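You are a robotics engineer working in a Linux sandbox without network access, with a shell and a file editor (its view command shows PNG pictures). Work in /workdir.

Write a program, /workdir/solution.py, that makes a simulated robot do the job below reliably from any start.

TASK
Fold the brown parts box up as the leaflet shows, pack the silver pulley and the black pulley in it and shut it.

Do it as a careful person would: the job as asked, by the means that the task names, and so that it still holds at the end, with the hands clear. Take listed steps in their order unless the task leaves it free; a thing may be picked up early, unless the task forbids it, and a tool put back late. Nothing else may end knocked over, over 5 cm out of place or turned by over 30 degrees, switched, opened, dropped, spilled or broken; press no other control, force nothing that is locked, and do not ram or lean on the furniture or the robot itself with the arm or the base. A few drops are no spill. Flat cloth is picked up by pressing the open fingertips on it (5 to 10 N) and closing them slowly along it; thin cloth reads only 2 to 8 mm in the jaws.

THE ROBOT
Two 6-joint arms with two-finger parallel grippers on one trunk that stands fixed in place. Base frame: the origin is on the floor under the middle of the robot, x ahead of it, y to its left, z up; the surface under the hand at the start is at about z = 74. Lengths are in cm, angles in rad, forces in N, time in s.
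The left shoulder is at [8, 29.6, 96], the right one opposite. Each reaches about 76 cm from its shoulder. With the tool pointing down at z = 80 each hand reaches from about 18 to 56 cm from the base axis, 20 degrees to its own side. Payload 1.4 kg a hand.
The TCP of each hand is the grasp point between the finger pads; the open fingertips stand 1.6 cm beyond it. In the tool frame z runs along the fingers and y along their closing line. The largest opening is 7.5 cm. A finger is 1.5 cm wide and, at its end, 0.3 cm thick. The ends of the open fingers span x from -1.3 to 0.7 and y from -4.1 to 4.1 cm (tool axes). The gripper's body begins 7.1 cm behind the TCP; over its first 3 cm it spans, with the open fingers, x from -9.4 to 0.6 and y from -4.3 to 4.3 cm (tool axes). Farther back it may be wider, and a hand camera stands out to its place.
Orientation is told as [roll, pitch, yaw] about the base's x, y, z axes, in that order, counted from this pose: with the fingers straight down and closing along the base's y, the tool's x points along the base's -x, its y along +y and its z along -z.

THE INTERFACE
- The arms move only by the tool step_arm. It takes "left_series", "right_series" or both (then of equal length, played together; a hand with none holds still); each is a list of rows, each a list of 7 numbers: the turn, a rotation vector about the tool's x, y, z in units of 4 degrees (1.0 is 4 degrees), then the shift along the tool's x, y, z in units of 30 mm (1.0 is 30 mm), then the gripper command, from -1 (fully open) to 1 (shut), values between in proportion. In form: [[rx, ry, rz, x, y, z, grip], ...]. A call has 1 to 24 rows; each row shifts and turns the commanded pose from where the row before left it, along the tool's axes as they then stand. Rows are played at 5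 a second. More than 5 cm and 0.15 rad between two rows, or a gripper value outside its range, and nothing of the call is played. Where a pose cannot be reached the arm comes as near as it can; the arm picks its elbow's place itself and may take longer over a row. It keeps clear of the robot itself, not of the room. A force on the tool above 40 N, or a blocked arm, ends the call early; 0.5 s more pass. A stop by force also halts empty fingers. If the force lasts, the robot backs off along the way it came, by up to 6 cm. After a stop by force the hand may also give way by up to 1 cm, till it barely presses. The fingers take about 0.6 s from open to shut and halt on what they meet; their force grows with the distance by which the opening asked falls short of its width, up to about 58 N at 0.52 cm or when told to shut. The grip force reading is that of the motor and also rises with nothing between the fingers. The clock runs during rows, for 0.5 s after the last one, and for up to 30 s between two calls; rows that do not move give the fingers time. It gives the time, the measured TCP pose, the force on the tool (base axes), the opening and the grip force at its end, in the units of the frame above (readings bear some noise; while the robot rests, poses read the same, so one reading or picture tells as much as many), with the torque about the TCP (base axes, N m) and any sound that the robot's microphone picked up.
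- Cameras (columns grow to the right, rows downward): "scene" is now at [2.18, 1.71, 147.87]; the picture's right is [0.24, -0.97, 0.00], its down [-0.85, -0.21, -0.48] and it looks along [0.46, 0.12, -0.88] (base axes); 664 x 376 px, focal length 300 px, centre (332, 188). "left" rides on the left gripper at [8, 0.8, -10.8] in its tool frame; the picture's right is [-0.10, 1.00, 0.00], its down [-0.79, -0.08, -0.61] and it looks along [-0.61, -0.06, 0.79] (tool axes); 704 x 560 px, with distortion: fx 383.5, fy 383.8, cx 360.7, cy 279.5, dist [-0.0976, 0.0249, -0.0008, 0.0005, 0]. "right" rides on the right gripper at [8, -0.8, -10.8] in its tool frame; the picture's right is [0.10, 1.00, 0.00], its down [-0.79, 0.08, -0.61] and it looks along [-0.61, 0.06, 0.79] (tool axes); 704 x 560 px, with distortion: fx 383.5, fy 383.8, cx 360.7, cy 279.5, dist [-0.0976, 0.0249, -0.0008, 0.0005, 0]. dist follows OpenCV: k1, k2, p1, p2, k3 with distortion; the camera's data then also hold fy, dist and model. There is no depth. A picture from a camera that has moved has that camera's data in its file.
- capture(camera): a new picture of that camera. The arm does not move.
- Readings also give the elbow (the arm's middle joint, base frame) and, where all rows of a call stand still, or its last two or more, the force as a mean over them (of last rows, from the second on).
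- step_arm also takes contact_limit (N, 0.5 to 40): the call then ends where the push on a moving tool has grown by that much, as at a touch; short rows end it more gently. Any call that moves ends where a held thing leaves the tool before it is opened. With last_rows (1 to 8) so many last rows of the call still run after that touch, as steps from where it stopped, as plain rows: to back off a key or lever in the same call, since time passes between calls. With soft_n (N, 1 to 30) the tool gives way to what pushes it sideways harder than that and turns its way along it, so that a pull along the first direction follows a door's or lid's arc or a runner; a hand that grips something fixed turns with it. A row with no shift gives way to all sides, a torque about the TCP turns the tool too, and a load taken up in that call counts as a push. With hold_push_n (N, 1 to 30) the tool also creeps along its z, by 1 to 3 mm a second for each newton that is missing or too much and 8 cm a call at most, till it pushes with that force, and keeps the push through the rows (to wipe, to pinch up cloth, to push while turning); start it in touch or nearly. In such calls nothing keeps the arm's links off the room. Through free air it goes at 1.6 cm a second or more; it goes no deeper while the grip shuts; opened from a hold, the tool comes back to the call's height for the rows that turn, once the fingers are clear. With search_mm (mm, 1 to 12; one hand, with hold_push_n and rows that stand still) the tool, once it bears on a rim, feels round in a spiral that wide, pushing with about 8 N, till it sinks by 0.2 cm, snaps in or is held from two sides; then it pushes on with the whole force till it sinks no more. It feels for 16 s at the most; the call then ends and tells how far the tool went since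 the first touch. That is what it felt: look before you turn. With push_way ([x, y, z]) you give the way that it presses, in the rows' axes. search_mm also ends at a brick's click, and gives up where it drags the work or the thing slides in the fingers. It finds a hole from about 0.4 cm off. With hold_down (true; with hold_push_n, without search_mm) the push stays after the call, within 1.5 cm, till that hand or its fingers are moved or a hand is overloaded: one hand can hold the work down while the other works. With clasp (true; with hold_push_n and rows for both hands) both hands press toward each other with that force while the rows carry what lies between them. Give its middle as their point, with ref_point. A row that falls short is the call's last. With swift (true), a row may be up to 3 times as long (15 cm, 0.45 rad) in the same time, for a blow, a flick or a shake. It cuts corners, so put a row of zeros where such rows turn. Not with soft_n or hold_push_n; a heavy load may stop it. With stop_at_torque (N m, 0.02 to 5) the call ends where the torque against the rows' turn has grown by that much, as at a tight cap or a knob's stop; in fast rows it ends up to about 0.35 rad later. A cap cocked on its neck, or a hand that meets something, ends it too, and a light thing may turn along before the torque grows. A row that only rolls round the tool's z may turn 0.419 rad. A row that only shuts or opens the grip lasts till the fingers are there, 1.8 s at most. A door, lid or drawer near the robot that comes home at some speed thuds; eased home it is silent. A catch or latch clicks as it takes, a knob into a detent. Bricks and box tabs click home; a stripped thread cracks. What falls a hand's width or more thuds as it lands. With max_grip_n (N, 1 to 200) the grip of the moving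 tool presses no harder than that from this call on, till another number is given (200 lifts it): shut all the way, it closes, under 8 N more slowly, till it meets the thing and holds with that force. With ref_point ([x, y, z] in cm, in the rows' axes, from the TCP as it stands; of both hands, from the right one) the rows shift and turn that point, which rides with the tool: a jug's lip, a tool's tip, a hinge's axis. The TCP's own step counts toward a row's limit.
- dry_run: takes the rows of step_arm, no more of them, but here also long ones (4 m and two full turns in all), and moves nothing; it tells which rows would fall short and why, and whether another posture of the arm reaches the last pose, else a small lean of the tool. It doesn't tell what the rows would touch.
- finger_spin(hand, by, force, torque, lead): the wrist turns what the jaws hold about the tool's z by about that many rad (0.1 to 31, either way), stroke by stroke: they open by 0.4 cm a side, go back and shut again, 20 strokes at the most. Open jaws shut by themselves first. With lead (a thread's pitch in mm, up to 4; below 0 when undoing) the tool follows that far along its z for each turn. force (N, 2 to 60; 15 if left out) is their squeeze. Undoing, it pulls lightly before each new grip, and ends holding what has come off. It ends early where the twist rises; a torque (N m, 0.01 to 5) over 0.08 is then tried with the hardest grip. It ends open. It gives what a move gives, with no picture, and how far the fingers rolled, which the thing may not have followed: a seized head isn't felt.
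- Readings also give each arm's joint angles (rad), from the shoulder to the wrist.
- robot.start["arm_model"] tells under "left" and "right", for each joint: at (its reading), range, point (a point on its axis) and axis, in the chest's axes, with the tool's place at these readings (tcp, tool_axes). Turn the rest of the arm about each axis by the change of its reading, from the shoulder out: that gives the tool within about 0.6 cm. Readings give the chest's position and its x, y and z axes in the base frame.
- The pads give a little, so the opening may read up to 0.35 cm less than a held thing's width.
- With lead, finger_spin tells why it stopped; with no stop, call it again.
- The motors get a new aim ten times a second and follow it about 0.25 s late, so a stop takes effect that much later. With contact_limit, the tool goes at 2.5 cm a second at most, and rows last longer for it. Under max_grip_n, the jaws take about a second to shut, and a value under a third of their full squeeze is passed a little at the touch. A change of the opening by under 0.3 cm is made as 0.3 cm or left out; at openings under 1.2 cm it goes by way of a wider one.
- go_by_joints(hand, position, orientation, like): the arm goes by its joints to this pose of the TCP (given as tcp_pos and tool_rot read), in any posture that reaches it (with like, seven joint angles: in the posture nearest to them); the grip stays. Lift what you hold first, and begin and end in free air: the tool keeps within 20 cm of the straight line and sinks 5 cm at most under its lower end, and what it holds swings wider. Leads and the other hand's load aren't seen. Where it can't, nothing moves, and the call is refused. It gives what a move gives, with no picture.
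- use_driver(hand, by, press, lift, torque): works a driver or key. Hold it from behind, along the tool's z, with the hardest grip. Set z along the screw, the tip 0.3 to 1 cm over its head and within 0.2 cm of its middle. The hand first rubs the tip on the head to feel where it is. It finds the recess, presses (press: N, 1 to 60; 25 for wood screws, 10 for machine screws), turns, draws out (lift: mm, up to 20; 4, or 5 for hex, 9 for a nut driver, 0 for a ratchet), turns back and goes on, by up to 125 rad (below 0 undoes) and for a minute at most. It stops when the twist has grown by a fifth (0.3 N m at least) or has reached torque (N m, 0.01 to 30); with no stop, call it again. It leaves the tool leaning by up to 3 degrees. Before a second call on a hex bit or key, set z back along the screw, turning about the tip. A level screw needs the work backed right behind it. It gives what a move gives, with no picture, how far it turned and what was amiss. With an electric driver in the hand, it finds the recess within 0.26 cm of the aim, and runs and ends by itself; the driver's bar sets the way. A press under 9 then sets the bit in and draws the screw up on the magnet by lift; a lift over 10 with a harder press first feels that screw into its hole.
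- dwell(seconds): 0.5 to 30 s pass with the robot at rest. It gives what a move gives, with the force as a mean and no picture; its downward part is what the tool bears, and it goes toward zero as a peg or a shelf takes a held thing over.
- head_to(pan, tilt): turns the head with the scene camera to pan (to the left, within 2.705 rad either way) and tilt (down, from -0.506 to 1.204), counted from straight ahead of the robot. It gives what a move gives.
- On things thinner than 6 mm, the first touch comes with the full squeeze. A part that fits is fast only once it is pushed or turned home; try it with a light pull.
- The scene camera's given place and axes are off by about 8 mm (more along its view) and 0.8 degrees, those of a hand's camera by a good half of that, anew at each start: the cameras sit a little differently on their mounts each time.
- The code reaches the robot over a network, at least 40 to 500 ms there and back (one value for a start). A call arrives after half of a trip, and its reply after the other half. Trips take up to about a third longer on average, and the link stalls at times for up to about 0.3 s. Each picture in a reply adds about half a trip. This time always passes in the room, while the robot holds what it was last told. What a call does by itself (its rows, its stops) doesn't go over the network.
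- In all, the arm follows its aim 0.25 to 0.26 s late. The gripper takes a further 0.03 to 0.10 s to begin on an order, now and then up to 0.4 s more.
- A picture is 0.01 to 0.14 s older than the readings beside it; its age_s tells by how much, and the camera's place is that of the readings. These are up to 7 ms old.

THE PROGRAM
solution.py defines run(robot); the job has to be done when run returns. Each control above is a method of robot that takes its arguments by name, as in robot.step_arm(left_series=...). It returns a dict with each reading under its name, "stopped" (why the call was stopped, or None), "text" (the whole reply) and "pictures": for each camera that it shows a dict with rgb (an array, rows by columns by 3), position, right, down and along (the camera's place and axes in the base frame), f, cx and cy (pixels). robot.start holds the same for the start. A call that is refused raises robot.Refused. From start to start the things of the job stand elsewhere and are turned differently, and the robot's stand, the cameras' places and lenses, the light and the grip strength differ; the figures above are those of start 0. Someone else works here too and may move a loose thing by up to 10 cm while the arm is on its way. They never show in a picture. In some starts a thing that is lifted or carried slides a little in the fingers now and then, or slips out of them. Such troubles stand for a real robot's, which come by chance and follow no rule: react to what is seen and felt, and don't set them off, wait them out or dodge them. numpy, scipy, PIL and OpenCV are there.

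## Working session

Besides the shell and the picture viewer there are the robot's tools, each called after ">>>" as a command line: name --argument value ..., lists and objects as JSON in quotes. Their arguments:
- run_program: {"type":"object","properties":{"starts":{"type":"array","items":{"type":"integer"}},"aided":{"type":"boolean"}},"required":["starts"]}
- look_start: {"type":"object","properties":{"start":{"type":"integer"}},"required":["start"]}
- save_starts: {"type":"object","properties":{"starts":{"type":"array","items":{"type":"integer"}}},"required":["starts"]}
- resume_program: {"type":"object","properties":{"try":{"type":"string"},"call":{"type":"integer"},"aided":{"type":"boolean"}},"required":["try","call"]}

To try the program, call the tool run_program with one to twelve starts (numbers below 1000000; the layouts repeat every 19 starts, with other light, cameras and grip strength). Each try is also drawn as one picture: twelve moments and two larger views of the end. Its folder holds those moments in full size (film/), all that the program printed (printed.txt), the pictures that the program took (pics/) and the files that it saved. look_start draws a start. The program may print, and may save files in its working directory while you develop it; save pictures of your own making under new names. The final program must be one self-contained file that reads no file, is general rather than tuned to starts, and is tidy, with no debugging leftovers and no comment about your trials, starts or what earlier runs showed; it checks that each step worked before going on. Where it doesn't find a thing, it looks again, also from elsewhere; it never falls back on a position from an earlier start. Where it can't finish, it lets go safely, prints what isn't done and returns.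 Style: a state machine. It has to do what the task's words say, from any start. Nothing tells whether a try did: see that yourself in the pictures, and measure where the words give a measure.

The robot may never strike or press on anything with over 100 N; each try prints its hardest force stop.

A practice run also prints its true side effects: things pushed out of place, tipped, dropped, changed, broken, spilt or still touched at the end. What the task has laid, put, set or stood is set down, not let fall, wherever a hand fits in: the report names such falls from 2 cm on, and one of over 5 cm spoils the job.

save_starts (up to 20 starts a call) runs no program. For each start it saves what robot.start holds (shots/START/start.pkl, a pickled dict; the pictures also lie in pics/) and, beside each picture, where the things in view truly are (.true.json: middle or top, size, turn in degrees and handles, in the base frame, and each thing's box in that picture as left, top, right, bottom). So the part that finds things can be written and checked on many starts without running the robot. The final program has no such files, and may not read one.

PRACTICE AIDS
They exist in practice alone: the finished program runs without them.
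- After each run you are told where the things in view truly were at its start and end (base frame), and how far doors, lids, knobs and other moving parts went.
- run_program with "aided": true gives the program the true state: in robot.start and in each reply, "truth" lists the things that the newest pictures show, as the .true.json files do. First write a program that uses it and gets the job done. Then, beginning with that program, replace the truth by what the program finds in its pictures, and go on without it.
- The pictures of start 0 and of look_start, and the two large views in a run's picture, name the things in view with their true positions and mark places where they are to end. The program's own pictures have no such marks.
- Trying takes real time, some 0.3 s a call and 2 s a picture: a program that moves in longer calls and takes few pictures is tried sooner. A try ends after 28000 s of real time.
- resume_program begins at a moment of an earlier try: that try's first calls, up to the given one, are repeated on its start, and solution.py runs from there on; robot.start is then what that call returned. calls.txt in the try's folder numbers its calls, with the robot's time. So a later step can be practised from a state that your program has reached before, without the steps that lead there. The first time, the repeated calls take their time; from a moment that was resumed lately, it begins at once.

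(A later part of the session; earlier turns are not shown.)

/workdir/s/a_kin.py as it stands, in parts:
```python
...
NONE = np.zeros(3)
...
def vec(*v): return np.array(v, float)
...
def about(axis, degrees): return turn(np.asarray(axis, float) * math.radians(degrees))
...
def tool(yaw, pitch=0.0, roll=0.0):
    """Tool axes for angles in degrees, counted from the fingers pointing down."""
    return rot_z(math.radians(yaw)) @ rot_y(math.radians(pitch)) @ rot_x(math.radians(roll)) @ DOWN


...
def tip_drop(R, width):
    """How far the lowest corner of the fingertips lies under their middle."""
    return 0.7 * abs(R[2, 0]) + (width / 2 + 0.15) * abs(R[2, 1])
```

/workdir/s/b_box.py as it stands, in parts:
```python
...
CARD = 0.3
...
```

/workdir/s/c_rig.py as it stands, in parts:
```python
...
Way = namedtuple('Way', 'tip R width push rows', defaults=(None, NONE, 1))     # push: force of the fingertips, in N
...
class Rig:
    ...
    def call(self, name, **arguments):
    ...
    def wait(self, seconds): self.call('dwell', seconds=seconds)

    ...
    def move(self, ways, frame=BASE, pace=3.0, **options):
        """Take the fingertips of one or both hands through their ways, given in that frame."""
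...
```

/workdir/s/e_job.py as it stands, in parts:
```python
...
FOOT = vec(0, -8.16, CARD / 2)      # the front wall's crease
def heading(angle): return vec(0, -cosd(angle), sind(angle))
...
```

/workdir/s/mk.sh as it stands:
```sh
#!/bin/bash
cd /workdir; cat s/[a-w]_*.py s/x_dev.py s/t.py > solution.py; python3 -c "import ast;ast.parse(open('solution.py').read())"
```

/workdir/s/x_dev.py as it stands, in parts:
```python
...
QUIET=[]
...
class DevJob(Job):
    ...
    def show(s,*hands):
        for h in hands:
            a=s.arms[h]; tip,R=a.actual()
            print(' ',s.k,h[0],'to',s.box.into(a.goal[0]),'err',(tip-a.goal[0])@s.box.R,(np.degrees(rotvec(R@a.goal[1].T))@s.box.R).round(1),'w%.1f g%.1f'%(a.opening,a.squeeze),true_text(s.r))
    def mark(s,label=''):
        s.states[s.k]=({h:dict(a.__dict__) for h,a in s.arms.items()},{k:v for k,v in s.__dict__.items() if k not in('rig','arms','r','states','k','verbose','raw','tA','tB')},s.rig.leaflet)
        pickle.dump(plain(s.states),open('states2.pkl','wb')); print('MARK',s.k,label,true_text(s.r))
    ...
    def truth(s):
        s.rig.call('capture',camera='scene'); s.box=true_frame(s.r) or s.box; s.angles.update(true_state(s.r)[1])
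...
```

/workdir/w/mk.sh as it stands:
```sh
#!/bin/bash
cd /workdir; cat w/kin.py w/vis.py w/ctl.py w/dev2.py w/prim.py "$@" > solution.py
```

```bash
cd /workdir; cat s/a_kin.py s/b_box.py; cat w/t_clamp.py
```

```text
import math
from collections import namedtuple
from itertools import product

import cv2
import numpy as np
from scipy.optimize import least_squares
from scipy.spatial.transform import Rotation

# ---------------------------------------------------------------- geometry helpers

X, Y, Z = np.eye(3)
NONE = np.zeros(3)
DOWN = np.diag([-1., 1., -1.])      # tool axes with the fingers straight down
TABLE = 74.0


def vec(*v): return np.array(v, float)
def unit(v): return np.asarray(v, float) / np.linalg.norm(v)
def sind(a): return math.sin(math.radians(a))
def cosd(a): return math.cos(math.radians(a))
def turn(v): return Rotation.from_rotvec(v).as_matrix()
def rotvec(R): return Rotation.from_matrix(R).as_rotvec()
def about(axis, degrees): return turn(np.asarray(axis, float) * math.radians(degrees))
def rot_x(a): return np.array([[1, 0, 0], [0, math.cos(a), -math.sin(a)], [0, math.sin(a), math.cos(a)]])
def rot_y(a): return np.array([[math.cos(a), 0, math.sin(a)], [0, 1, 0], [-math.sin(a), 0, math.cos(a)]])
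def rot_z(a): return np.array([[math.cos(a), -math.sin(a), 0], [math.sin(a), math.cos(a), 0], [0, 0, 1]])


def tool(yaw, pitch=0.0, roll=0.0):
    """Tool axes for angles in degrees, counted from the fingers pointing down."""
    return rot_z(math.radians(yaw)) @ rot_y(math.radians(pitch)) @ rot_x(math.radians(roll)) @ DOWN


class Frame(namedtuple('Frame', 'R p')):
    """Axes and origin of a thing in the base frame."""

    @classmethod
    def on_table(cls, x, y, yaw): return cls(rot_z(math.radians(yaw)), vec(x, y, TABLE))

    @property
    def yaw(self): return math.degrees(math.atan2(self.R[1, 0], self.R[0, 0]))
    def flat(self): return Frame.on_table(*self.p[:2], self.yaw)
    def out(self, points): return np.asarray(points) @ self.R.T + self.p
    def into(self, points): return (np.asarray(points) - self.p) @ self.R


BASE = Frame(np.eye(3), NONE)

# ---------------------------------------------------------------- arm kinematics

SIGN = {'left': 1, 'right': -1}
OTHER = {'left': 'right', 'right': 'left'}
LOWEST = vec(-2.583, -1.536, 0.035, -1.536, 0.035, -2.059)
HIGHEST = vec(3.019, 2.059, 3.054, 1.536, 3.107, 2.059)
STIFFNESS = vec(80, 80, 80, 10, 10, 10)         # N m per rad
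UPPER_ARM, FOREARM, ELBOW_BEND, WRIST = 26.4, math.hypot(24.5, 6), math.atan2(6, 24.5), 7.4
FLANGE_TO_TCP = vec(-4.4, 0, -16.63)
TIP = vec(-0.27, 0, 1.82)                       # end of the fingers in the tool frame
APEX = vec(0.52, 0, 1.5)                        # the corner of a fingertip that the hand camera sees
# Spheres (x, y, z, radius; tool frame) round a hand, and the radii along the forearm and wrist.
HAND = np.array([[-.4, 1, -.39, 1.19], [-4.47, 1.73, -5.44, 1.03], [-2.13, 4.88, -6.69, 1.34], [-6.83, 4.81, -9.3, .3],
                 [-6.24, 1.21, -17.13, 5.43], [10.12, 1.46, -10.9, .5], [2.35, .47, -12.92, 1.4]])
HAND = np.r_[HAND, HAND * [1, -1, 1, 1]]
RADII = np.r_[HAND[:, 3], 3.5, 3.5, 4.09, 3.37, 3.43]


def shoulder(hand): return vec(6, 30 * SIGN[hand], 96)


def forward(hand, q):
    """TCP, tool axes and the Jacobian of the fingertips for six joint angles."""
    s = SIGN[hand]
    A = rot_z(-s * q[0])
    across, points = A[:, 1], [shoulder(hand), shoulder(hand) + 2 * A[:, 0]]
    for angle, link in ((q[1], (0, 0, UPPER_ARM)), (q[2] - math.pi / 2, (24.5, 0, 6)), (q[3] - math.pi / 2, (0, 0, -WRIST))):
        A = A @ rot_y(angle)
        points.append(points[-1] + A @ link)
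    B = A @ rot_x(s * (q[4] - math.pi / 2)) @ rot_z(s * q[5])
    tcp, R = points[4] + B @ FLANGE_TO_TCP, B @ DOWN
    axes = np.array([-s * Z, across, across, across, s * A[:, 0], s * B[:, 2]])
    return tcp, R, np.c_[np.cross(axes, tcp + R @ TIP - np.array(points + points[4:])), axes].T


def inverse(hand, tcp, R):
    """Joint angles, their margin to the limits and the arm's spheres, for one pose or an array of poses."""
    s, A = SIGN[hand], R @ DOWN
    flange = tcp - A @ FLANGE_TO_TCP
    W = flange - shoulder(hand)
    azimuth = np.arctan2(W[..., 1], W[..., 0])
    c, n = np.cos(azimuth), np.sin(azimuth)
    ahead = c[..., None] * A[..., 0, :] + n[..., None] * A[..., 1, :]
    aside = c[..., None] * A[..., 1, :] - n[..., None] * A[..., 0, :]
    tilt = np.arctan2(ahead[..., 2], A[..., 2, 2])
    r, z = np.hypot(W[..., 0], W[..., 1]) - 2 + WRIST * np.sin(tilt), W[..., 2] + WRIST * np.cos(tilt)
    span = np.hypot(r, z)
    bend = np.arccos(np.clip((span ** 2 - UPPER_ARM ** 2 - FOREARM ** 2) / (2 * UPPER_ARM * FOREARM), -1, 1))
    lift = np.arctan2(r, z) - np.arctan2(FOREARM * np.sin(bend), UPPER_ARM + FOREARM * np.cos(bend))
    q = np.stack([-s * azimuth, lift, bend + ELBOW_BEND, tilt - lift - bend - ELBOW_BEND + math.pi,
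                  math.pi / 2 - s * np.arcsin(np.clip(aside[..., 2], -1, 1)), s * np.arctan2(aside[..., 0], aside[..., 1])], -1)
    margin = np.minimum(np.minimum(q - LOWEST, HIGHEST - q).min(-1), (UPPER_ARM + FOREARM - span) / 10)

    def point(r, z): return shoulder(hand) + np.stack([(r + 2) * c, (r + 2) * n, z], -1)
    elbow, wrist = point(UPPER_ARM * np.sin(lift), UPPER_ARM * np.cos(lift)), point(r, z)
    links = np.stack([(elbow + wrist) / 2, (elbow + 3 * wrist) / 4, wrist, (wrist + flange) / 2, flange], -2)
    return q, margin, np.concatenate([tcp[..., None, :] + np.einsum('...ij,kj->...ki', R, HAND[:, :3]), links], -2)


def gap_to_body(spheres):
    """Clearance to the plate that carries both arms."""
    dx, dz = spheres[..., 0] - 17.6, np.abs(spheres[..., 2] - 83.5) - 2.8
    return (np.hypot(np.maximum(dx, 0), np.maximum(dz, 0)) + np.minimum(np.maximum(dx, dz), 0) - RADII).min(-1)


def gap_between(a, b):
    """Least clearance between two arms, each in any number of postures."""
    a, b = a.reshape(-1, 1, len(RADII), 1, 3), b.reshape(1, -1, 1, len(RADII), 3)
    return float((np.linalg.norm(a - b, axis=-1) - RADII[:, None] - RADII).min())


def gap_to_hand(points, tips, R, widths):
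    """Least clearance between some points and the fingers and body of a hand, for an array of poses."""
    x, y, z = np.moveaxis(np.einsum('...ji,...nj->...ni', R, points - tips[..., None, :]), -1, 0)
    aside = np.abs(y) - widths[..., None] / 2
    finger = np.max([z, x - 0.85, (-x - 0.75 + 0.8 * z) / 1.28, -aside, aside - 0.3 + 0.2 * z, -z - 9], 0)
    return np.minimum(finger, np.max([z + 8.9, x - 1, -x - 9.2, np.abs(y) - 4.9], 0)).min(-1)


def tip_drop(R, width):
    """How far the lowest corner of the fingertips lies under their middle."""
    return 0.7 * abs(R[2, 0]) + (width / 2 + 0.15) * abs(R[2, 1])

# ---------------------------------------------------------------- the box

CARD = 0.3
def _mirror(poly): return [(-x, y) for x, y in poly][::-1]
def _sym(half): return half + _mirror(half)
_side = [(9.15, -7.82), (13.07, -7.82), (13.07, 7.82), (9.15, 7.82)]
_fear = [(9.45, -12.87), (11.88, -12.87), (12.87, -10.85), (12.87, -7.82), (9.45, -7.82)]
_bear = [(9.45, 7.82), (12.87, 7.82), (12.87, 10.5), (11.88, 12.48), (9.45, 12.48)]
_wing = [(8.68, 12.65), (9.3, 12.8), (9.92, 13.24), (10.62, 13.99), (11.24, 14.98), (11.82, 16.1), (11.82, 25.57), (8.68, 26.8)]
# name: parent, point on the crease, crease axis, outline (anticlockwise, on the flat blank)
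PANELS = {
    'floor': (None, None, None, _sym([(9.15, -8.16), (9.15, 8.16)])),
    'left side': ('floor', (-9.15, 0), (0, 1), _mirror(_side)),
    'right side': ('floor', (9.15, 0), (0, -1), _side),
    'left front ear': ('left side', (0, -7.82), (-1, 0), _mirror(_fear)),
    'right front ear': ('right side', (0, -7.82), (-1, 0), _fear),
    'left back ear': ('left side', (0, 7.82), (1, 0), _mirror(_bear)),
    'right back ear': ('right side', (0, 7.82), (1, 0), _bear),
    'front wall': ('floor', (0, -8.16), (-1, 0), _sym([(9.3, -12.07), (9.3, -9.2), (9.15, -8.16)])),
    'wall top': ('front wall', (0, -12.07), (-1, 0), _sym([(8.9, -12.73), (8.9, -12.07)])),
    'inner wall': ('wall top', (0, -12.73), (-1, 0), _sym([(3.25, -16.47), (3.4, -16.77), (6.7, -16.77), (6.85, -16.47), (8.6, -16.47), (8.89, -12.73)])),
    'back wall': ('floor', (0, 8.16), (1, 0), _sym([(9.15, 8.16), (9.15, 12.05)])),
    'lid': ('back wall', (0, 12.05), (1, 0), _sym([(8.68, 12.05), (8.68, 27.34)])),
    'left wing': ('lid', (-8.68, 0), (0, 1), _mirror(_wing)),
    'right wing': ('lid', (8.68, 0), (0, -1), _wing),
    'flap': ('lid', (0, 27.34), (1, 0), _sym([(8.28, 27.34), (7.07, 30.5)])),
}
SLOT = [(3.22, -7.3), (6.87, -7.3), (6.87, -7.73), (3.22, -7.73)]
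NAMES = list(PANELS)

PARENT = [NAMES.index(PANELS[name][0]) if name != 'floor' else 0 for name in NAMES]
HINGE = np.array([(0, 0, 0)] + [(*PANELS[name][1], 0) for name in NAMES[1:]], float)
AXIS = np.array([(0, 0, 0)] + [(*PANELS[name][2], 0) for name in NAMES[1:]], float)
CARRIES = np.eye(len(NAMES), dtype=bool)        # [i, j]: crease i moves panel j
for _i in range(1, len(NAMES)):
    CARRIES[:, _i] |= CARRIES[:, PARENT[_i]]


def half_planes(outline):
    hull = cv2.convexHull(np.array(outline, 'f4'))[:, 0].astype(float)
    normals = [unit([b[1] - a[1], a[0] - b[0]]) for a, b in zip(hull, np.roll(hull, -1, 0))]
    return np.resize([[*n, -n @ a] for n, a in zip(normals, hull)], (8, 3))


BOUNDS = np.array([half_planes(PANELS[name][3]) for name in NAMES])


def outline_points(gap=0.4):
    """Points round each panel: place, way out, panel, and their crease (0 on a cut edge, -1 at a slot)."""
    rows = []
    for i, outline in [(i, PANELS[name][3]) for i, name in enumerate(NAMES)] + [(0, SLOT), (0, _mirror(SLOT))]:
        for a, b in zip(np.array(outline), np.roll(outline, -1, 0)):
            n, count = unit([b[1] - a[1], a[0] - b[0]]), int(np.linalg.norm(b - a) / gap)
            for p in a + np.outer((np.arange(count) + 0.5) / max(count, 1), b - a):
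                beside = [j for j in np.nonzero((BOUNDS @ [*(p + 0.03 * n), 1]).max(1) < 0)[0] if j != i]
                rows.append([*p, 0, *n, 0, i, -1 if len(outline) == 4 and abs(p[1] + 7.5) < 0.3 and i == 0 and abs(p[0]) < 7 else max(i, beside[0]) if beside else 0])
    rows = np.array(rows)
    return rows[:, :3], rows[:, 3:6], rows[:, 6].astype(int), rows[:, 7].astype(int)


RIM, RIM_OUT, RIM_PANEL, RIM_CREASE = outline_points()


class Shape:
    """The box in its own frame, with its creases at given angles."""

    def __init__(self, angles):
        self.angles = np.array([0] + [angles[name] for name in NAMES[1:]], float)
        self.R, self.p = Rotation.from_rotvec(AXIS * np.radians(self.angles)[:, None]).as_matrix(), np.zeros((len(NAMES), 3))
        self.p[0] = Z * CARD / 2
        for i, parent in list(enumerate(PARENT))[1:]:
            self.p[i] = self.p[parent] + self.R[parent] @ (HINGE[i] - self.R[i] @ HINGE[i])
            self.R[i] = self.R[parent] @ self.R[i]

    def frame(self, name): return Frame(self.R[NAMES.index(name)], self.p[NAMES.index(name)])

    def points(self): return np.einsum('nij,nj->ni', self.R[RIM_PANEL], RIM) + self.p[RIM_PANEL]

    def rims(self, without=()):
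        """Points round the panels that stand off the mat, but for those that the named creases carry."""
        points = self.points()
        return points[(points[:, 2] > 0.8) & ~CARRIES[[NAMES.index(name) for name in without]].any(0)[RIM_PANEL]][::2]

    def hits(self, eye, rays):
        """How far along each ray the plane of each panel is met within its outline."""
        start, way = np.einsum('ikj,ik->ij', self.R, eye - self.p)[:, None], rays @ self.R
        far = -start[..., 2] / (way[..., 2] + 1e-12)
        met = (start + far[..., None] * way) * [1, 1, 0] + Z
        return np.where((far > 0) & ((met @ BOUNDS.transpose(0, 2, 1)).max(-1) < 0), far, np.inf)
def heading(a): return vec(0, -cosd(a), sind(a))
FOOT=vec(0,-8.16,CARD/2)
class Clamp:
    def __init__(s,hand,yaw,pitch,x): s.hand,s.R,s.x=hand,tool(yaw,pitch),x
    def way(s,wall,lean,width,push=NONE,rows=1,back=0.0,jaws=None,height=2.2):
        Q=about(X,lean); outer=FOOT+X*s.x+height*heading(wall)+CARD/2*heading(wall-90)
        return Way(outer+Q@vec(0,width/2,back+tip_drop(s.R,0)/2),Q@s.R,width if jaws is None else jaws,push,rows)
    def hinge(s,hem): return FOOT+3.91*Z+BRIDGE*heading(90+max(12,hem-120))
    def on_hem(s,hem,push=NONE,rows=1,along=2.4,height=2.2):
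        span=s.hinge(hem)+along*heading(90+hem)+CARD/2*heading(hem)-(FOOT+height*Z-CARD/2*Y)
        return s.way(90,math.degrees(math.atan2(span[2],span[1])),float(np.linalg.norm(span)),push,rows,height=height)
    def hem(s,inner,guess):
        d=inner-s.hinge(guess); r=math.hypot(d[1],d[2])
        return math.degrees(math.atan2(d[1],d[2])+math.asin(CARD/2/r)), r
def plan(j):
    wall=j.angles['front wall']-14
    clamps=[Clamp('right',0,-15,-5)]
    options=[(c.hand,[c.way(wall,55,OPEN,back=6),c.way(90,58,5),c.way(90,0,1)],0) for c in clamps]
    i,(holder,hold)=j.pick_with_holder(options,((0,2),(0,4),(0,5.5),(3,4)),'the front wall',holder_avoid=Shape({**j.angles,'front wall':90,'wall top':10,'inner wall':80}).rims())
    print(hold); return clamps[i],holder,hold
def run(robot):
    j=DevJob(robot,'065',203); j.truth()
    c,holder,hold=plan(j); hand=c.hand; arm=j.arms[hand]
    tip,Rw=arm.goal; j.rig.move({hand:[Way(tip-Rw[:,2]*6,Rw)]}); j.let_go(holder)
    j.hold_down(holder,hold,22)
    w0=j.angles['front wall']; hem=j.angle('inner wall')
    j.hover(hand,c.way(w0-14,55,OPEN,back=6)); j.mark('lock hover'); j.verbose=True
    j.move(hand,[c.way(w0-14,55,OPEN,rows=6)]+[c.way(a,55,OPEN,heading(a+90)*6*(a-w0)/(90-w0)) for a in np.linspace(w0,90,10)],max_grip_n=200)
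    j.move(hand,[c.on_hem(hem-5,Y*5,8)]); j.mark('upright')
    def inner():
        tip,Ra=arm.actual(); return max((j.box.into(tip+s*Ra[:,1]*arm.opening/2) for s in (-1,1)),key=lambda p:p[1])
    j.move(hand,[c.on_hem(a,Y*3+heading(a+180)*4) for a in np.linspace(hem,100,10)],max_grip_n=20)
    hem=100
    for i in range(25):
        hem,r=c.hem(inner(),hem); print('hem %.0f r %.1f'%(hem,r))
        if hem>150: break
        j.move(hand,[c.on_hem(hem+10,Y*2-Z*14,3),c.on_hem(hem+10,Y*2-Z*14,7)])
    j.mark('rolled')
    j.move(hand,[c.on_hem(180,Y*2-Z*3,6),c.on_hem(180,Y*2,4)._replace(width=0)])
    j.mark('squeezed')
```

```bash
cd /workdir; ls runs | tail -30; ls runs/075*/ runs/075*/film | head -50; cat w/off.py
```

```text
046_start6
047_start6
048_start6
049_start6
050_start6
051_start6
052_start6
053_start6
054_start6
055_start6
056_start6
057_start6
058_start6
059_start6
060_start6
061_start6
062_start6
063_start6
064_start6
065_start6
066_start6
067_start6
068_start6
069_start6
070_start6
071_start6
072_start6
073_start6
074_start6
075_start6
runs/075_start6/:
calls.txt
film
film.png
pics
printed.txt
sense_340.pkl
sense_347.pkl
sense_350.pkl
sense_357.pkl
sense_360.pkl
sense_367.pkl
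sense_370.pkl
sense_377.pkl
sense_382.pkl
sense_400.pkl
solution.py
states2.pkl

runs/075_start6/film:
00_961s.png
01_973s.png
02_976s.png
03_996s.png
04_999s.png
05_1021s.png
06_1047s.png
07_1050s.png
08_1073s.png
09_1089s.png
10_1131s.png
11_1131s.png
import sys,glob,pickle,time
src=''.join(open(f).read() for f in sorted(glob.glob('/workdir/s/[a-x]_*.py')))
exec(src)
def loadv(f):
    d=unplain(pickle.load(open(f,'rb'))); p=d['pic']
    cam=d['eye'] or Frame(np.array([p['right'],p['down'],p['along']]).T,p['position'])
    return View(p,cam,d['box']),d
def draw(v,angles,sc=1):
    im=cv2.resize(v.rgb,None,fx=sc,fy=sc,interpolation=cv2.INTER_CUBIC); sh=Shape(angles); e=v.edges(sh)
    if not len(e.panel): return im
    _,st,cl=v.answers(e,2 if v.close else 1)
    for p,s,c,b,g in zip(e.pixels,st.max(1),cl,e.bare,e.sign):
        col=(0,0,255) if not c else (255,0,0) if s<0.035 else (0,255,0) if b else (255,255,0) if g==1 else (0,255,255) if g<0 else (255,255,255)
        cv2.circle(im,tuple(np.round(((p+.5)*sc-.5)*16).astype(int).tolist()),int(14 if sc==1 else 20),col,-1,cv2.LINE_AA,4)
    return im
def mont(ims,cols,out='/workdir/w/a.png'):
    H=max(i.shape[0] for i in ims);W=max(i.shape[1] for i in ims); o=np.zeros((H*((len(ims)+cols-1)//cols),W*cols,3),'u1')
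    for k,i in enumerate(ims): o[k//cols*H:k//cols*H+i.shape[0],k%cols*W:k%cols*W+i.shape[1]]=i
    cv2.imwrite(out,o[...,::-1])
def ang(A): return ' '.join(f'{SHORT[k]}={A[k]:.1f}' for k in A if abs(A[k])>1.5)
def loads(f):
    d=unplain(pickle.load(open(f,'rb'))); box=d['before'][0].flat()
    return [View(r['pic'],r['eye'],box) for r in d['raw']],d
class Fake:
    class Refused(Exception): pass
    def __init__(s): s.start=pickle.load(open('/workdir/shots/6/start.pkl','rb'))
def job(run,k):
    j=DevJob(Fake(),run,k); return j
```

```bash
cd /workdir; for r in 065 066 067 068 069; do echo == $r; tail -n 22 runs/${r}_start6/printed.txt | cut -c1-220; done
```

```text
== 065
  see 185 left [ 0.28  1.5  -0.38] 368/-0.04 350/0.60 BAD LFE 73 true 77
MARK 186 dragged LS=75 RS=76 LFE=77 RFE=76 LBE=81 RBE=84 IW=21 B(39.9,8.9,74.2,-5.0,0)
186 pair the front wall 0.29 
186 sweep right left [0.   5.5  0.45] [-1.  0.  0.] [-0.85 -0.49  0.21] [-0.18 -0.1  -0.98] 
MARK 191 sweep hover LS=75 RS=76 LFE=77 RFE=76 LBE=81 RBE=84 IW=21 B(39.9,8.9,74.1,-5.0,0)
  192 r to [ -0.8  -16.74   1.81] err [-0.03 -0.13  0.17] [-0.5  0.3 -0.4] w3.0 g0.0 LS=75 RS=76 LFE=77 RFE=76 LBE=81 RBE=84 IW=21 B(39.9,8.9,74.1,-5.0,0)
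  193 r to [ -0.8  -14.24   1.81] err [-0.14 -0.21  0.04] [-0.1  0.2 -0.2] w3.0 g0.3 LS=75 RS=76 LFE=77 RFE=76 LBE=81 RBE=84 IW=21 B(39.9,8.9,74.1,-5.0,0)
  194 r to [ -0.8  -11.32   6.71] err [-0.04 -0.63 -0.81] [-1.  -0.2 -0.7] w3.1 g0.9 LS=75 RS=76 LFE=77 RFE=76 LBE=81 RBE=84 FW=29 WT=8 IW=32 B(39.9,8.9,74.1,-5.0,0)
  195 r to [-0.8  -6.34  7.93] err [-0.13 -0.39  0.06] [-0.5 -0.  -0.2] w3.0 g0.6 LS=75 RS=73 LFE=86 RFE=86 LBE=81 RBE=84 FW=79 WT=8 IW=33 B(39.9,8.9,74.1,-5.0,0)
  196 r to [-0.8  -5.44  7.69] err [-0.13  0.05 -0.02] [-0.3 -0.5  0.1] w3.0 g0.0 LS=75 RS=73 LFE=91 RFE=92 LBE=81 RBE=84 FW=91 WT=8 IW=33 B(39.9,8.9,74.1,-5.0,0)
  197 r to [-0.8  -4.45  7.02] err [-0.08 -0.18  0.1 ] [-0. -0. -0.] w3.0 g0.1 LS=75 RS=73 LFE=107 RFE=105 LBE=81 RBE=84 FW=94 WT=11 IW=38 B(39.9,8.9,74.1,-5.0,0)
  198 r to [-0.8  -3.71  6.  ] err [-0.06 -0.4   0.27] [-0.2  0.3 -0.1] w3.0 g0.0 LS=74 RS=73 LFE=113 RFE=109 LBE=81 RBE=84 FW=96 WT=17 IW=50 B(39.9,8.9,74.1,-5.0,0)
  199 r to [-0.8  -3.35  4.73] err [-0.02 -0.55  0.96] [ 0.1  0.9 -0.3] w3.0 g0.1 LS=74 RS=73 LFE=113 RFE=109 LBE=81 RBE=84 FW=96 WT=20 IW=58 B(39.9,8.9,74.1,-5.0,0)
200 held LS=73 RS=73 LFE=111 RFE=110 LBE=81 RBE=84 FW=96 WT=20 IW=60 B(39.9,8.9,74.1,-5.0,0)
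  see 203 right [-0.04 -0.11  0.25] 284/0.36 446/0.53 FW=62 WT=0 BAD FW 62 true 54 BAD WT 0 true 9 BAD IW 21 true 34
MARK 203 swept LS=73 RS=73 LFE=78 RFE=76 LBE=81 RBE=84 FW=54 WT=9 IW=34 B(39.9,8.9,74.1,-5.0,0)
== 066
u 3.7 1.6 22.3 | u 5.7 2.9 24.6 | u 7.9 4.0 26.5 | u 9.6 4.3 26.5 | u 11.7 4.4 26.5 | u 13.3 5.0 26.9 | u 15.4 6.0 28.7 | u 18.3 6.2 29.0 | u 23.1 6.3 29.3 | u 30.9 7.4 31.5 | u 41.1 8.6 34.3 | u 51.0 8.6 34.3 | u 62.4 8
w 70.5 7.8 33.0 | w 71.0 7.6 32.7 | w 71.2 7.6 32.6 | 
d 70.3 5.5 29.0 | d 65.2 4.8 27.6 | d 60.1 3.9 26.1 | d 55.7 3.3 25.1 | d 50.4 2.6 24.0 | d 46.8 2.3 23.5 | d 42.4 1.7 22.6 | d 42.5 1.7 22.6 | d 46.8 1.7 22.6 | d 50.9 1.7 22.6 | d 56.0 2.0 22.6 | d 61.6 2.5 23.2 | d 66
== 067
186 pair the front wall 0.19 0.25 0.21 
21 right (array([[-0.98,  0.  ,  0.17],
       [ 0.  ,  1.  ,  0.  ],
       [-0.17,  0.  , -0.98]]), -1.5) ('left', Way(tip=array([ 0.  , -9.6 ,  0.64]), R=array([[-0.79, -0.6 , -0.11],
       [-0.46,  0.7 , -0.55],
       [ 0.41, -0.39, -0.83]]), width=0, push=array([0., 0., 0.]), rows=1))
MARK 191 sweep hover LS=75 RS=76 LFE=77 RFE=76 LBE=81 RBE=84 IW=21 B(39.9,8.9,74.2,-5.0,0)
  192 r to [ -2.29 -14.26   1.43] err [-0.18 -0.29 -0.12] [-0.4  0.3 -0.5] w2.0 g0.0 LS=75 RS=76 LFE=77 RFE=76 LBE=81 RBE=84 IW=21 B(39.9,8.9,74.2,-5.0,0)
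  193 r to [ -2.29 -13.83   2.51] err [-0.08  0.13  0.16] [ 0.7 -0.1  0.4] w2.1 g1.4 LS=75 RS=76 LFE=77 RFE=76 LBE=81 RBE=84 FW=2 WT=8 IW=32 B(39.9,8.9,74.2,-5.0,0)
  194 r to [ -2.29 -13.19   3.62] err [-0.07 -0.2  -0.4 ] [-0.9 -0.1 -0.1] w2.1 g2.5 LS=75 RS=76 LFE=77 RFE=76 LBE=81 RBE=84 FW=5 WT=11 IW=36 B(39.9,8.9,74.2,-5.0,0)
  195 r to [ -2.29 -12.08   4.41] err [-0.29 -0.76 -1.05] [-2.3  0.6 -0.8] w2.1 g2.6 LS=75 RS=76 LFE=77 RFE=76 LBE=81 RBE=84 FW=6 WT=12 IW=39 B(40.3,9.2,74.2,-7.0,0)
  196 r to [ -2.29 -10.65   4.69] err [-0.64 -1.37 -1.43] [-3.6  1.8 -1.3] w2.1 g2.0 LS=75 RS=76 LFE=77 RFE=76 LBE=81 RBE=84 FW=4 WT=13 IW=43 B(41.0,9.6,74.2,-11.0,0)
197 held LS=75 RS=76 LFE=77 RFE=76 LBE=81 RBE=84 FW=4 WT=13 IW=43 B(41.0,9.6,74.2,-12.0,0)
  see 202 right [-0.36 -0.21  0.3 ] 430/0.54 385/0.55 WT=24 BAD WT 24 true 1 BAD IW -5 true 23
MARK 202 top bent LS=75 RS=76 LFE=77 RFE=76 LBE=81 RBE=84 IW=23 B(41.1,9.5,74.2,-12.0,0)
== 068
hem 135 r 3.4
  241 r to [-5.   -7.37  2.65] err [-0.05  0.95 -0.69] [ 2.1 -0.1  0.1] w1.9 g2.8 LS=85 RS=85 LFE=90 RFE=90 LBE=81 RBE=84 FW=90 WT=21 IW=126 B(40.3,10.3,74.1,-5.0,0)
MARK 241 rolled LS=85 RS=85 LFE=90 RFE=90 LBE=81 RBE=84 FW=90 WT=21 IW=126 B(40.3,10.3,74.1,-5.0,0)
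   NOTE 242 right hand out of reach, approached as far as the arm can: row 4 (row 4: the arm would meet the other arm; short by 0.6 cm and 0.052 rad) | the right forearm leant on something, up to 11 N
  242 r to [-5.   -7.84  2.25] err [ 0.09  1.46 -0.4 ] [19.2  0.2 -1.3] w1.6 g16.9 LS=86 RS=86 LFE=90 RFE=90 LBE=81 RBE=84 FW=91 WT=33 IW=125 B(40.3,10.3,74.1,-5.0,0)
Traceback (most recent call last):
  File "solution.py", line 1042, in run
    j.move(hand,[c.on_hem(180,Y*2-Z*3,6),c.on_hem(180,Y*2,4)._replace(width=0)])
    ~~~~~~^^^^^^^^^^^^^^^^^^^^^^^^^^^^^^^^^^^^^^^^^^^^^^^^^^^^^^^^^^^^^^^^^^^^^^
  File "solution.py", line 724, in move
    def move(self, hand, ways, **options): self.rig.move({hand: ways}, self.box, **options)
                                           ~~~~~~~~~~~~~^^^^^^^^^^^^^^^^^^^^^^^^^^^^^^^^^^^
  File "solution.py", line 323, in move
    self.play(tracks, **options)
    ~~~~~~~~~^^^^^^^^^^^^^^^^^^^
  File "solution.py", line 347, in play
    raise Setback(f'the move was cut short ({reply["stopped"] or "out of reach"})')
<run_path>.Setback: the move was cut short (out of reach)
== 069
  File "<frozen runpy>", line 203, in _run_module_as_main
  File "<frozen runpy>", line 88, in _run_code
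  File "solution.py", line 1026, in run
    j.hover('left',Way(tip+Z*5,R,0.0)); j.mark('press hover'); j.verbose=True
    ~~~~~~~^^^^^^^^^^^^^^^^^^^^^^^^^^^
  File "solution.py", line 777, in hover
    self.approach(hand, way)
    ~~~~~~~~~~~~~^^^^^^^^^^^
  File "solution.py", line 728, in approach
    self.rig.travel(hand, way.tip, way.R, way.width, self.box, height)
    ~~~~~~~~~~~~~~~^^^^^^^^^^^^^^^^^^^^^^^^^^^^^^^^^^^^^^^^^^^^^^^^^^^
  File "solution.py", line 389, in travel
    self.travel_to_posture(hand, self.arms[hand].posture(frame.out(tip), frame.R @ R)[0], width, height)
    ~~~~~~~~~~~~~~~~~~~~~~^^^^^^^^^^^^^^^^^^^^^^^^^^^^^^^^^^^^^^^^^^^^^^^^^^^^^^^^^^^^^^^^^^^^^^^^^^^^^^
  File "solution.py", line 408, in travel_to_posture
    self.play({hand: [(*forward(hand, q)[:2], arm.width) for q in route]})
    ~~~~~~~~~^^^^^^^^^^^^^^^^^^^^^^^^^^^^^^^^^^^^^^^^^^^^^^^^^^^^^^^^^^^^^
  File "solution.py", line 347, in play
    raise Setback(f'the move was cut short ({reply["stopped"] or "out of reach"})')
<run_path>.Setback: the move was cut short (out of reach)
```

```bash
cd /workdir; sed -n '/^def run/,$p' runs/069_start6/solution.py;  sed -n '/^def run/,$p' runs/068_start6/solution.py; ls start0/pics; ls w | head -80
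```

```text
def run(robot):
    j=DevJob(robot,'068',241); j.truth(); j.verbose=True
    c=Clamp('right',0,-15,-5); hand='right'; arm=j.arms[hand]
    j.move(hand,[c.way(90,2,1.9,Y*1-Z*3,6),c.way(90,2,1.0,Y*1-Z*2,6,jaws=0)],max_grip_n=25)
    j.move(hand,[c.way(90,2,1.0,NONE,6,jaws=0)])
    j.mark('squeezed'); j.verbose=False
    j.let_go('left')
    R=tool(60); tip=vec(7,-7.7,4.55)
    j.hover('left',Way(tip+Z*5,R,0.0)); j.mark('press hover'); j.verbose=True
    j.move('left',[Way(tip+Z*.5,R,0.0,rows=3),Way(tip,R,0.0,-Z*3,rows=3)],max_grip_n=200)
    j.move(hand,[c.way(90,2,1.25,NONE,4)],max_grip_n=200)
    for f in (8,14,20,26,32):
        j.move('left',[Way(tip-Z*0.2,R,0.0,-Z*f,rows=3),Way(tip-Z*0.2,R,0.0,-Z*f,rows=3)])
    j.mark('pressed')
    j.move(hand,[c.way(90,2,1.0,NONE,4,jaws=0)],max_grip_n=20)
    j.let_go('left')
    j.move(hand,[c.way(90,2,4,NONE,4)],max_grip_n=200)
    j.rig.wait(5); j.truth(); j.mark('end')
def run(robot):
    j=DevJob(robot,'065',203); j.truth()
    c,holder,hold=plan(j); hand=c.hand; arm=j.arms[hand]
    tip,Rw=arm.goal; j.rig.move({hand:[Way(tip-Rw[:,2]*6,Rw)]}); j.let_go(holder)
    j.hold_down(holder,hold,22)
    w0=j.angles['front wall']; hem=j.angle('inner wall')
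    j.hover(hand,c.way(w0-14,55,OPEN,back=6)); j.mark('lock hover'); j.verbose=True
    j.move(hand,[c.way(w0-14,55,OPEN,rows=6)]+[c.way(a,55,OPEN,heading(a+90)*6*(a-w0)/(90-w0)) for a in np.linspace(w0,90,10)],max_grip_n=200)
    j.move(hand,[c.on_hem(hem-5,Y*5,8)]); j.mark('upright')
    def inner():
        tip,Ra=arm.actual(); return max((j.box.into(tip+s*Ra[:,1]*arm.opening/2) for s in (-1,1)),key=lambda p:p[1])
    j.move(hand,[c.on_hem(a,Y*3+heading(a+180)*4) for a in np.linspace(hem,100,10)],max_grip_n=20)
    hem=100
    for i in range(25):
        hem,r=c.hem(inner(),hem); print('hem %.0f r %.1f'%(hem,r))
        if hem>150: break
        j.move(hand,[c.on_hem(hem+10,Y*2-Z*14,3),c.on_hem(hem+10,Y*2-Z*14,7)])
    j.mark('rolled')
    j.move(hand,[c.on_hem(180,Y*2-Z*3,6),c.on_hem(180,Y*2,4)._replace(width=0)])
    j.mark('squeezed')
000_left.json
000_left.png
000_right.json
000_right.png
000_scene.json
000_scene.png
a.png
ana1.py
ana2.py
ana3.py
ana4.py
col.npy
crops.py
ctl.py
dev.py
dev2.py
e.py
feas.py
fitcol.py
kin.py
last.sh
lib0.py
m0.png
m1.png
mk.sh
mont.py
off.npy
off.py
outline.py
prim.py
rect.py
rect2.py
replay.py
t1.py
t2.py
t_clamp.py
t_sweep.py
t_top.py
vis.py
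```

```bash
cd /workdir; head -8 runs/069_start6/printed.txt | cut -c1-220; cat > s/t.py <<'EOF'
class Clamp:
    def __init__(s,hand,yaw,pitch,x): s.hand,s.R,s.x=hand,tool(yaw,pitch),x
    def way(s,wall,lean,width,push=NONE,rows=1,back=0.0,jaws=None,height=2.2):
        Q=about(X,lean); outer=FOOT+X*s.x+height*heading(wall)+CARD/2*heading(wall-90)
        return Way(outer+Q@vec(0,width/2,back+tip_drop(s.R,0)/2),Q@s.R,width if jaws is None else jaws,push,rows)
def run(robot):
    j=DevJob(robot,'069',244); j.truth(); j.verbose=True; QUIET[:]='FL','LBE','RBE'
    c=Clamp('right',0,-15,-5); hand='right'; arm=j.arms[hand]
    j.show(hand)
    j.move(hand,[c.way(90,2,1.0,NONE,4,jaws=0)],max_grip_n=12)
    for f in (8,14,20,26,32):
        j.move(hand,[c.way(90,2,1.0,-Z*f,3,jaws=0),c.way(90,2,1.0,-Z*f,3,jaws=0)])
    j.mark('pushed')
    j.move(hand,[c.way(90,2,1.0,-Z*32,4,jaws=0,height=1.2)])
    j.rig.wait(5); j.show(hand)
    j.rig.call('capture',camera='right')
    j.move(hand,[c.way(90,2,1.0,NONE,4,jaws=0,height=1.5)])
    j.move(hand,[c.way(90,2,4,NONE,4,height=1.5)],max_grip_n=200)
    j.rig.wait(3); j.truth(); j.mark('end')
EOF
sh s/mk.sh
```

```text
  243 r to [-5.   -7.81  2.46] err [-0.19  0.24 -0.18] [ 0.1  0.1 -0.1] w1.5 g19.8 LS=86 RS=86 LFE=90 RFE=90 LBE=81 RBE=84 FW=91 WT=34 IW=125 B(40.3,10.3,74.1,-5.0,0)
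  244 r to [-5.   -7.81  2.46] err [-0.03 -0.11 -0.24] [-0.6  0.1 -0.3] w1.2 g20.8 LS=86 RS=86 LFE=90 RFE=90 LBE=81 RBE=84 FW=91 WT=44 IW=124 B(40.3,10.3,74.1,-5.0,0)
MARK 244 squeezed LS=86 RS=86 LFE=90 RFE=90 LBE=81 RBE=84 FW=91 WT=44 IW=124 B(40.3,10.3,74.1,-5.0,0)
   NOTE 246 left hand out of reach, approached as far as the arm can: row 1 (row 1: the arm would meet the other arm; short by 0.6 cm and 0.0 rad)
Traceback (most recent call last):
```

>>> resume_program --try "069_start6" --call 244 --aided true

```text
start 6: the program crashed; ended at 663 s after 7 calls; force stops 0; side effects: pk box is still touched; pk box front is still touched; pk box inner is still touched; picture: runs/076_start6/film.png
truly, at the start (base frame, cm): brown parts box middle [34.8, 3.3, 74.1], turned -19.0 degrees; silver pulley middle [51.8, -10.0, 75.3], turned 134.0 degrees; brown parts box inside top [34.9, 3.5, 74.3], turned -19.0 degrees; black pulley middle [29.3, -18.9, 75.3], turned 109.0 degrees; brown parts box left back ear middle [27.6, 16.4, 74.1], turned to 0.0 degrees (shut 90.0, open 0.0); brown parts box back wall middle [38.1, 12.9, 74.1], turned to -0.0 degrees (shut 90.0, open 0.0); brown parts box left side middle [24.3, 6.9, 74.1], turned to 0.0 degrees (shut 90.0, open 0.0); brown parts box left lid wing middle [31.7, 25.5, 74.1], turned to 0.0 degrees (shut 90.0, open 0.0); brown parts box lid middle [41.2, 22.0, 74.1], turned to 0.0 degrees (shut 90.0, open 0.0); brown parts box inner wall middle [30.1, -10.5, 74.1], turned to 0.0 degrees (shut 90.0, open 0.0); brown parts box right back ear middle [48.6, 9.3, 74.1], turned to 0.0 degrees (shut 90.0, open 0.0); brown parts box left front ear middle [21.0, -2.8, 74.1], turned to 0.0 degrees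 (shut 90.0, open 0.0); brown parts box wall top middle [30.8, -8.4, 74.1], turned to 0.0 degrees (shut 90.0, open 0.0); brown parts box front wall middle [31.6, -6.3, 74.1], turned to -0.0 degrees (shut 90.0, open 0.0); brown parts box right side middle [45.3, -0.3, 74.1], turned to 0.0 degrees (shut 90.0, open 0.0); brown parts box right lid wing middle [50.9, 19.0, 74.1], turned to 0.0 degrees (shut 90.0, open 0.0)
truly, at the end (base frame, cm): brown parts box middle [40.3, 10.3, 74.1], turned -5.0 degrees; silver pulley middle [51.8, -10.0, 75.3], turned 134.0 degrees; brown parts box inside top [40.3, 10.5, 74.3], turned -5.0 degrees; black pulley middle [29.3, -18.9, 75.3], turned 109.0 degrees; brown parts box left front ear middle [32.8, 3.1, 76.2], turned to 90.0 degrees (shut 90.0, open 0.0); brown parts box front wall middle [39.5, 2.2, 76.1], turned to 90.6 degrees (shut 90.0, open 0.0); brown parts box inner wall middle [39.6, 2.8, 76.5], turned to 119.2 degrees (shut 90.0, open 0.0); brown parts box wall top middle [39.6, 2.5, 78.2], turned to 60.1 degrees (shut 90.0, open 0.0); brown parts box back wall middle [41.2, 20.4, 74.1], turned to 0.0 degrees (shut 90.0, open 0.0); brown parts box left side middle [31.1, 11.1, 76.1], turned to 87.2 degrees (shut 90.0, open 0.0); brown parts box left back ear middle [34.0, 19.1, 76.2], turned to 80.6 degrees (shut 90.0, open 0.0); brown parts box right back ear middle [48.0, 17.7, 76.2], turned to 83.6 degrees (shut 90.0, open 0.0); brown parts box right side middle [49.5, 9.4, 76.1], turned to 87.1 degrees (shut 90.0, open 0.0); brown parts box lid middle [42.1, 29.9, 74.1], turned to -0.0 degrees (shut 90.0, open 0.0); brown parts box left lid wing middle [32.0, 31.1, 74.2], turned to 0.0 degrees (shut 90.0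, open 0.0); brown parts box right lid wing middle [52.3, 29.2, 74.2], turned to 0.0 degrees (shut 90.0, open 0.0)
truly, parts that move: brown parts box left back ear turns from 90 (shut) to 0 (open) degrees: 0 at the start, 0 to 80.6 on the way, 80.6 at the end; brown parts box back wall turns from 90 (shut) to 0 (open) degrees: -0 at the start, -0 to -0 on the way, 0 at the end; brown parts box left side turns from 90 (shut) to 0 (open) degrees: 0 at the start, 0 to 87.2 on the way, 87.2 at the end; brown parts box left lid wing turns from 90 (shut) to 0 (open) degrees: 0 at the start, 0 to 0 on the way, 0 at the end; brown parts box lid turns from 90 (shut) to 0 (open) degrees: 0 at the start, 0 to 0 on the way, -0 at the end; brown parts box inner wall turns from 90 (shut) to 0 (open) degrees: 0 at the start, 0 to 125.8 on the way, 119.2 at the end; brown parts box right back ear turns from 90 (shut) to 0 (open) degrees: 0 at the start, 0 to 83.6 on the way, 83.6 at the end; brown parts box left front ear turns from 90 (shut) to 0 (open) degrees: 0 at the start, 0 to 90 on the way, 90 at the end
  245 r to [-5.   -7.81  2.46] err [-0.03 -0.11 -0.24] [-0.6  0.1 -0.3] w1.2 g20.8 LS=86 RS=86 LFE=90 FW=91 WT=44 IW=124 B(40.3,10.3,74.1,-5.0,0)
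  246 r to [-5.   -7.81  2.46] err [-0.05 -0.1  -0.22] [-0.6  0.1 -0.3] w1.1 g13.0 LS=86 RS=86 LFE=90 FW=91 WT=46 IW=123 B(40.3,10.3,74.1,-5.0,0)
  247 r to [-5.   -7.81  2.46] err [-0.17 -0.24 -0.42] [-0.7  0.2 -0.3] w1.1 g8.7 LS=87 RS=87 LFE=90 FW=91 WT=50 IW=122 B(40.3,10.3,74.1,-5.0,0)
  248 r to [-5.   -7.81  2.46] err [-0.26 -0.43 -1.08] [-1.   0.4 -0.3] w0.9 g10.7 LS=87 RS=87 LFE=90 FW=91 WT=57 IW=121 B(40.3,10.3,74.1,-5.0,0)
  249 r to [-5.   -7.81  2.46] err [-0.43 -0.55 -1.81] [-1.7  0.7 -0.3] w0.9 g9.7 LS=87 RS=87 LFE=90 FW=91 WT=60 IW=120 B(40.3,10.3,74.1,-5.0,0)
  250 r to [-5.   -7.81  2.46] err [-0.69 -0.79 -2.51] [-2.1  1.  -0.2] w0.9 g9.2 LS=87 RS=87 LFE=90 FW=91 WT=60 IW=119 B(40.3,10.3,74.1,-5.0,0)
   NOTE 251 right hand out of reach, approached as far as the arm can: row 3 (row 3: the arm would meet the robot's body; short by 0.8 cm and 0.017 rad)
  251 r to [-5.   -7.81  2.46] err [-0.77 -0.81 -2.6 ] [-2.   0.9 -0. ] w0.9 g9.5 LS=87 RS=87 LFE=90 FW=91 WT=60 IW=119 B(40.3,10.3,74.1,-5.0,0)
Traceback (most recent call last):
  File "solution.py", line 1061, in run
    j.move(hand,[c.way(90,2,1.0,-Z*f,3,jaws=0),c.way(90,2,1.0,-Z*f,3,jaws=0)])
    ~~~~~~^^^^^^^^^^^^^^^^^^^^^^^^^^^^^^^^^^^^^^^^^^^^^^^^^^^^^^^^^^^^^^^^^^^^
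  File "solution.py", line 732, in move
    def move(self, hand, ways, **options): self.rig.move({hand: ways}, self.box, **options)
                                           ~~~~~~~~~~~~~^^^^^^^^^^^^^^^^^^^^^^^^^^^^^^^^^^^
  File "solution.py", line 324, in move
    self.play(tracks, **options)
    ~~~~~~~~~^^^^^^^^^^^^^^^^^^^
  File "solution.py", line 348, in play
    raise Setback(f'the move was cut short ({reply["stopped"] or "out of reach"})')
<run_path>.Setback: the move was cut short (out of reach)
```

```bash
cd /workdir; cat w/t_sweep.py; grep -n "MARK\|sweep" runs/065_start6/printed.txt | cut -c1-200
```

```text
def heading(a): return vec(0, -cosd(a), sind(a))
def front_point(wall, top, inner, along):
    """A point beside the outer face of the inner wall, `along` from its crease, where a fingertip's middle touches it."""
    total = wall + top + inner
    return vec(0, -8.16, CARD / 2) + 3.91 * heading(wall) + BRIDGE * heading(wall + top) + along * heading(total) + CARD * heading(total - 90)
def sweep_way(R, point, lean, push=NONE, rows=1, width=3.0):
    Q = about(X, lean)
    return Way(point + X * 0.8 * R[0, 0] + Q @ Y * (width + CARD) / 2, Q @ R, width, push, rows)
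def sweep(self, top):
    hem = self.angle('inner wall'); wall0=self.angles['front wall']
    tools = [tool(yaw, pitch) for yaw in (0, 180) for pitch in (0, -10, 10)]
    start=vec(0,-17.8,0.55)
    options = [(hand, [sweep_way(R, start+Z*4, 50), sweep_way(R, start-Z, 50), sweep_way(R, front_point(90,0,hem,2.5), 45),sweep_way(R, front_point(90,80,hem,3), 35)],
                0.3 * abs(R[2, 0])) for hand in SIGN for R in tools]
    i, (holder, tip, Rh) = self.pick_with_holder(options, ((0, 2), (0, 4), (0, 5.5)), 'the front wall')
    hand, R = options[i][0], tools[i % len(tools)]
    self.note('sweep', hand, holder, tip, R[:, 0], Rh[:, 0], Rh[:, 2])
    self.rig.park(hand)
    self.hold_down(holder, tip, Rh, 22)
    self.hover(hand, sweep_way(R, start+Z*4, 50))
    self.lock_state = hand, R, holder
    self.mark('sweep hover'); self.verbose=True
    under=vec(0,-15.3,0.55)
    self.move(hand,[sweep_way(R,start+Z,50),sweep_way(R,start,50,NONE,4),sweep_way(R,start,50,NONE,2)],max_grip_n=200)
    self.move(hand,[sweep_way(R,under,50,NONE,6)])
    inner=hem+4
    def pose(wall,t,along,lean,f): return sweep_way(R,front_point(wall,t,inner,along),lean,heading(wall+t+inner+90)*f)
    for A in ((5,12,20,28,36,44),(52,60,68,76,84,90)):
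        self.move(hand,[pose(a,4,2.5-a/200,50,2) for a in A])
    for T in np.arange(10,top+1,20):
        self.move(hand,[pose(90,t,2.05+t/100,50-t/6,5) for t in (T-6,T+2,T+10)])
    self.rig.wait(12); self.note('held'); self.verbose=False
    T+=10
    self.move(hand,[pose(20+70*k,T*k,2.05+T*k/100,50-T*k/6,0) for k in np.linspace(1,0.2,9)])
    self.sense(hand,[('front wall',20,80),('wall top',0,70)])
    self.mark('swept')
def run(robot):
    j=DevJob(robot,'051',178)
    j.drag(Frame.on_table(40,8,-2))
    j.truth(); j.mark('dragged')
    sweep(j,70)
2:MARK 186 dragged LS=75 RS=76 LFE=77 RFE=76 LBE=81 RBE=84 IW=21 B(39.9,8.9,74.2,-5.0,0)
4:186 sweep right left [0.   5.5  0.45] [-1.  0.  0.] [-0.85 -0.49  0.21] [-0.18 -0.1  -0.98] 
5:MARK 191 sweep hover LS=75 RS=76 LFE=77 RFE=76 LBE=81 RBE=84 IW=21 B(39.9,8.9,74.1,-5.0,0)
16:MARK 203 swept LS=73 RS=73 LFE=78 RFE=76 LBE=81 RBE=84 FW=54 WT=9 IW=34 B(39.9,8.9,74.1,-5.0,0)
```

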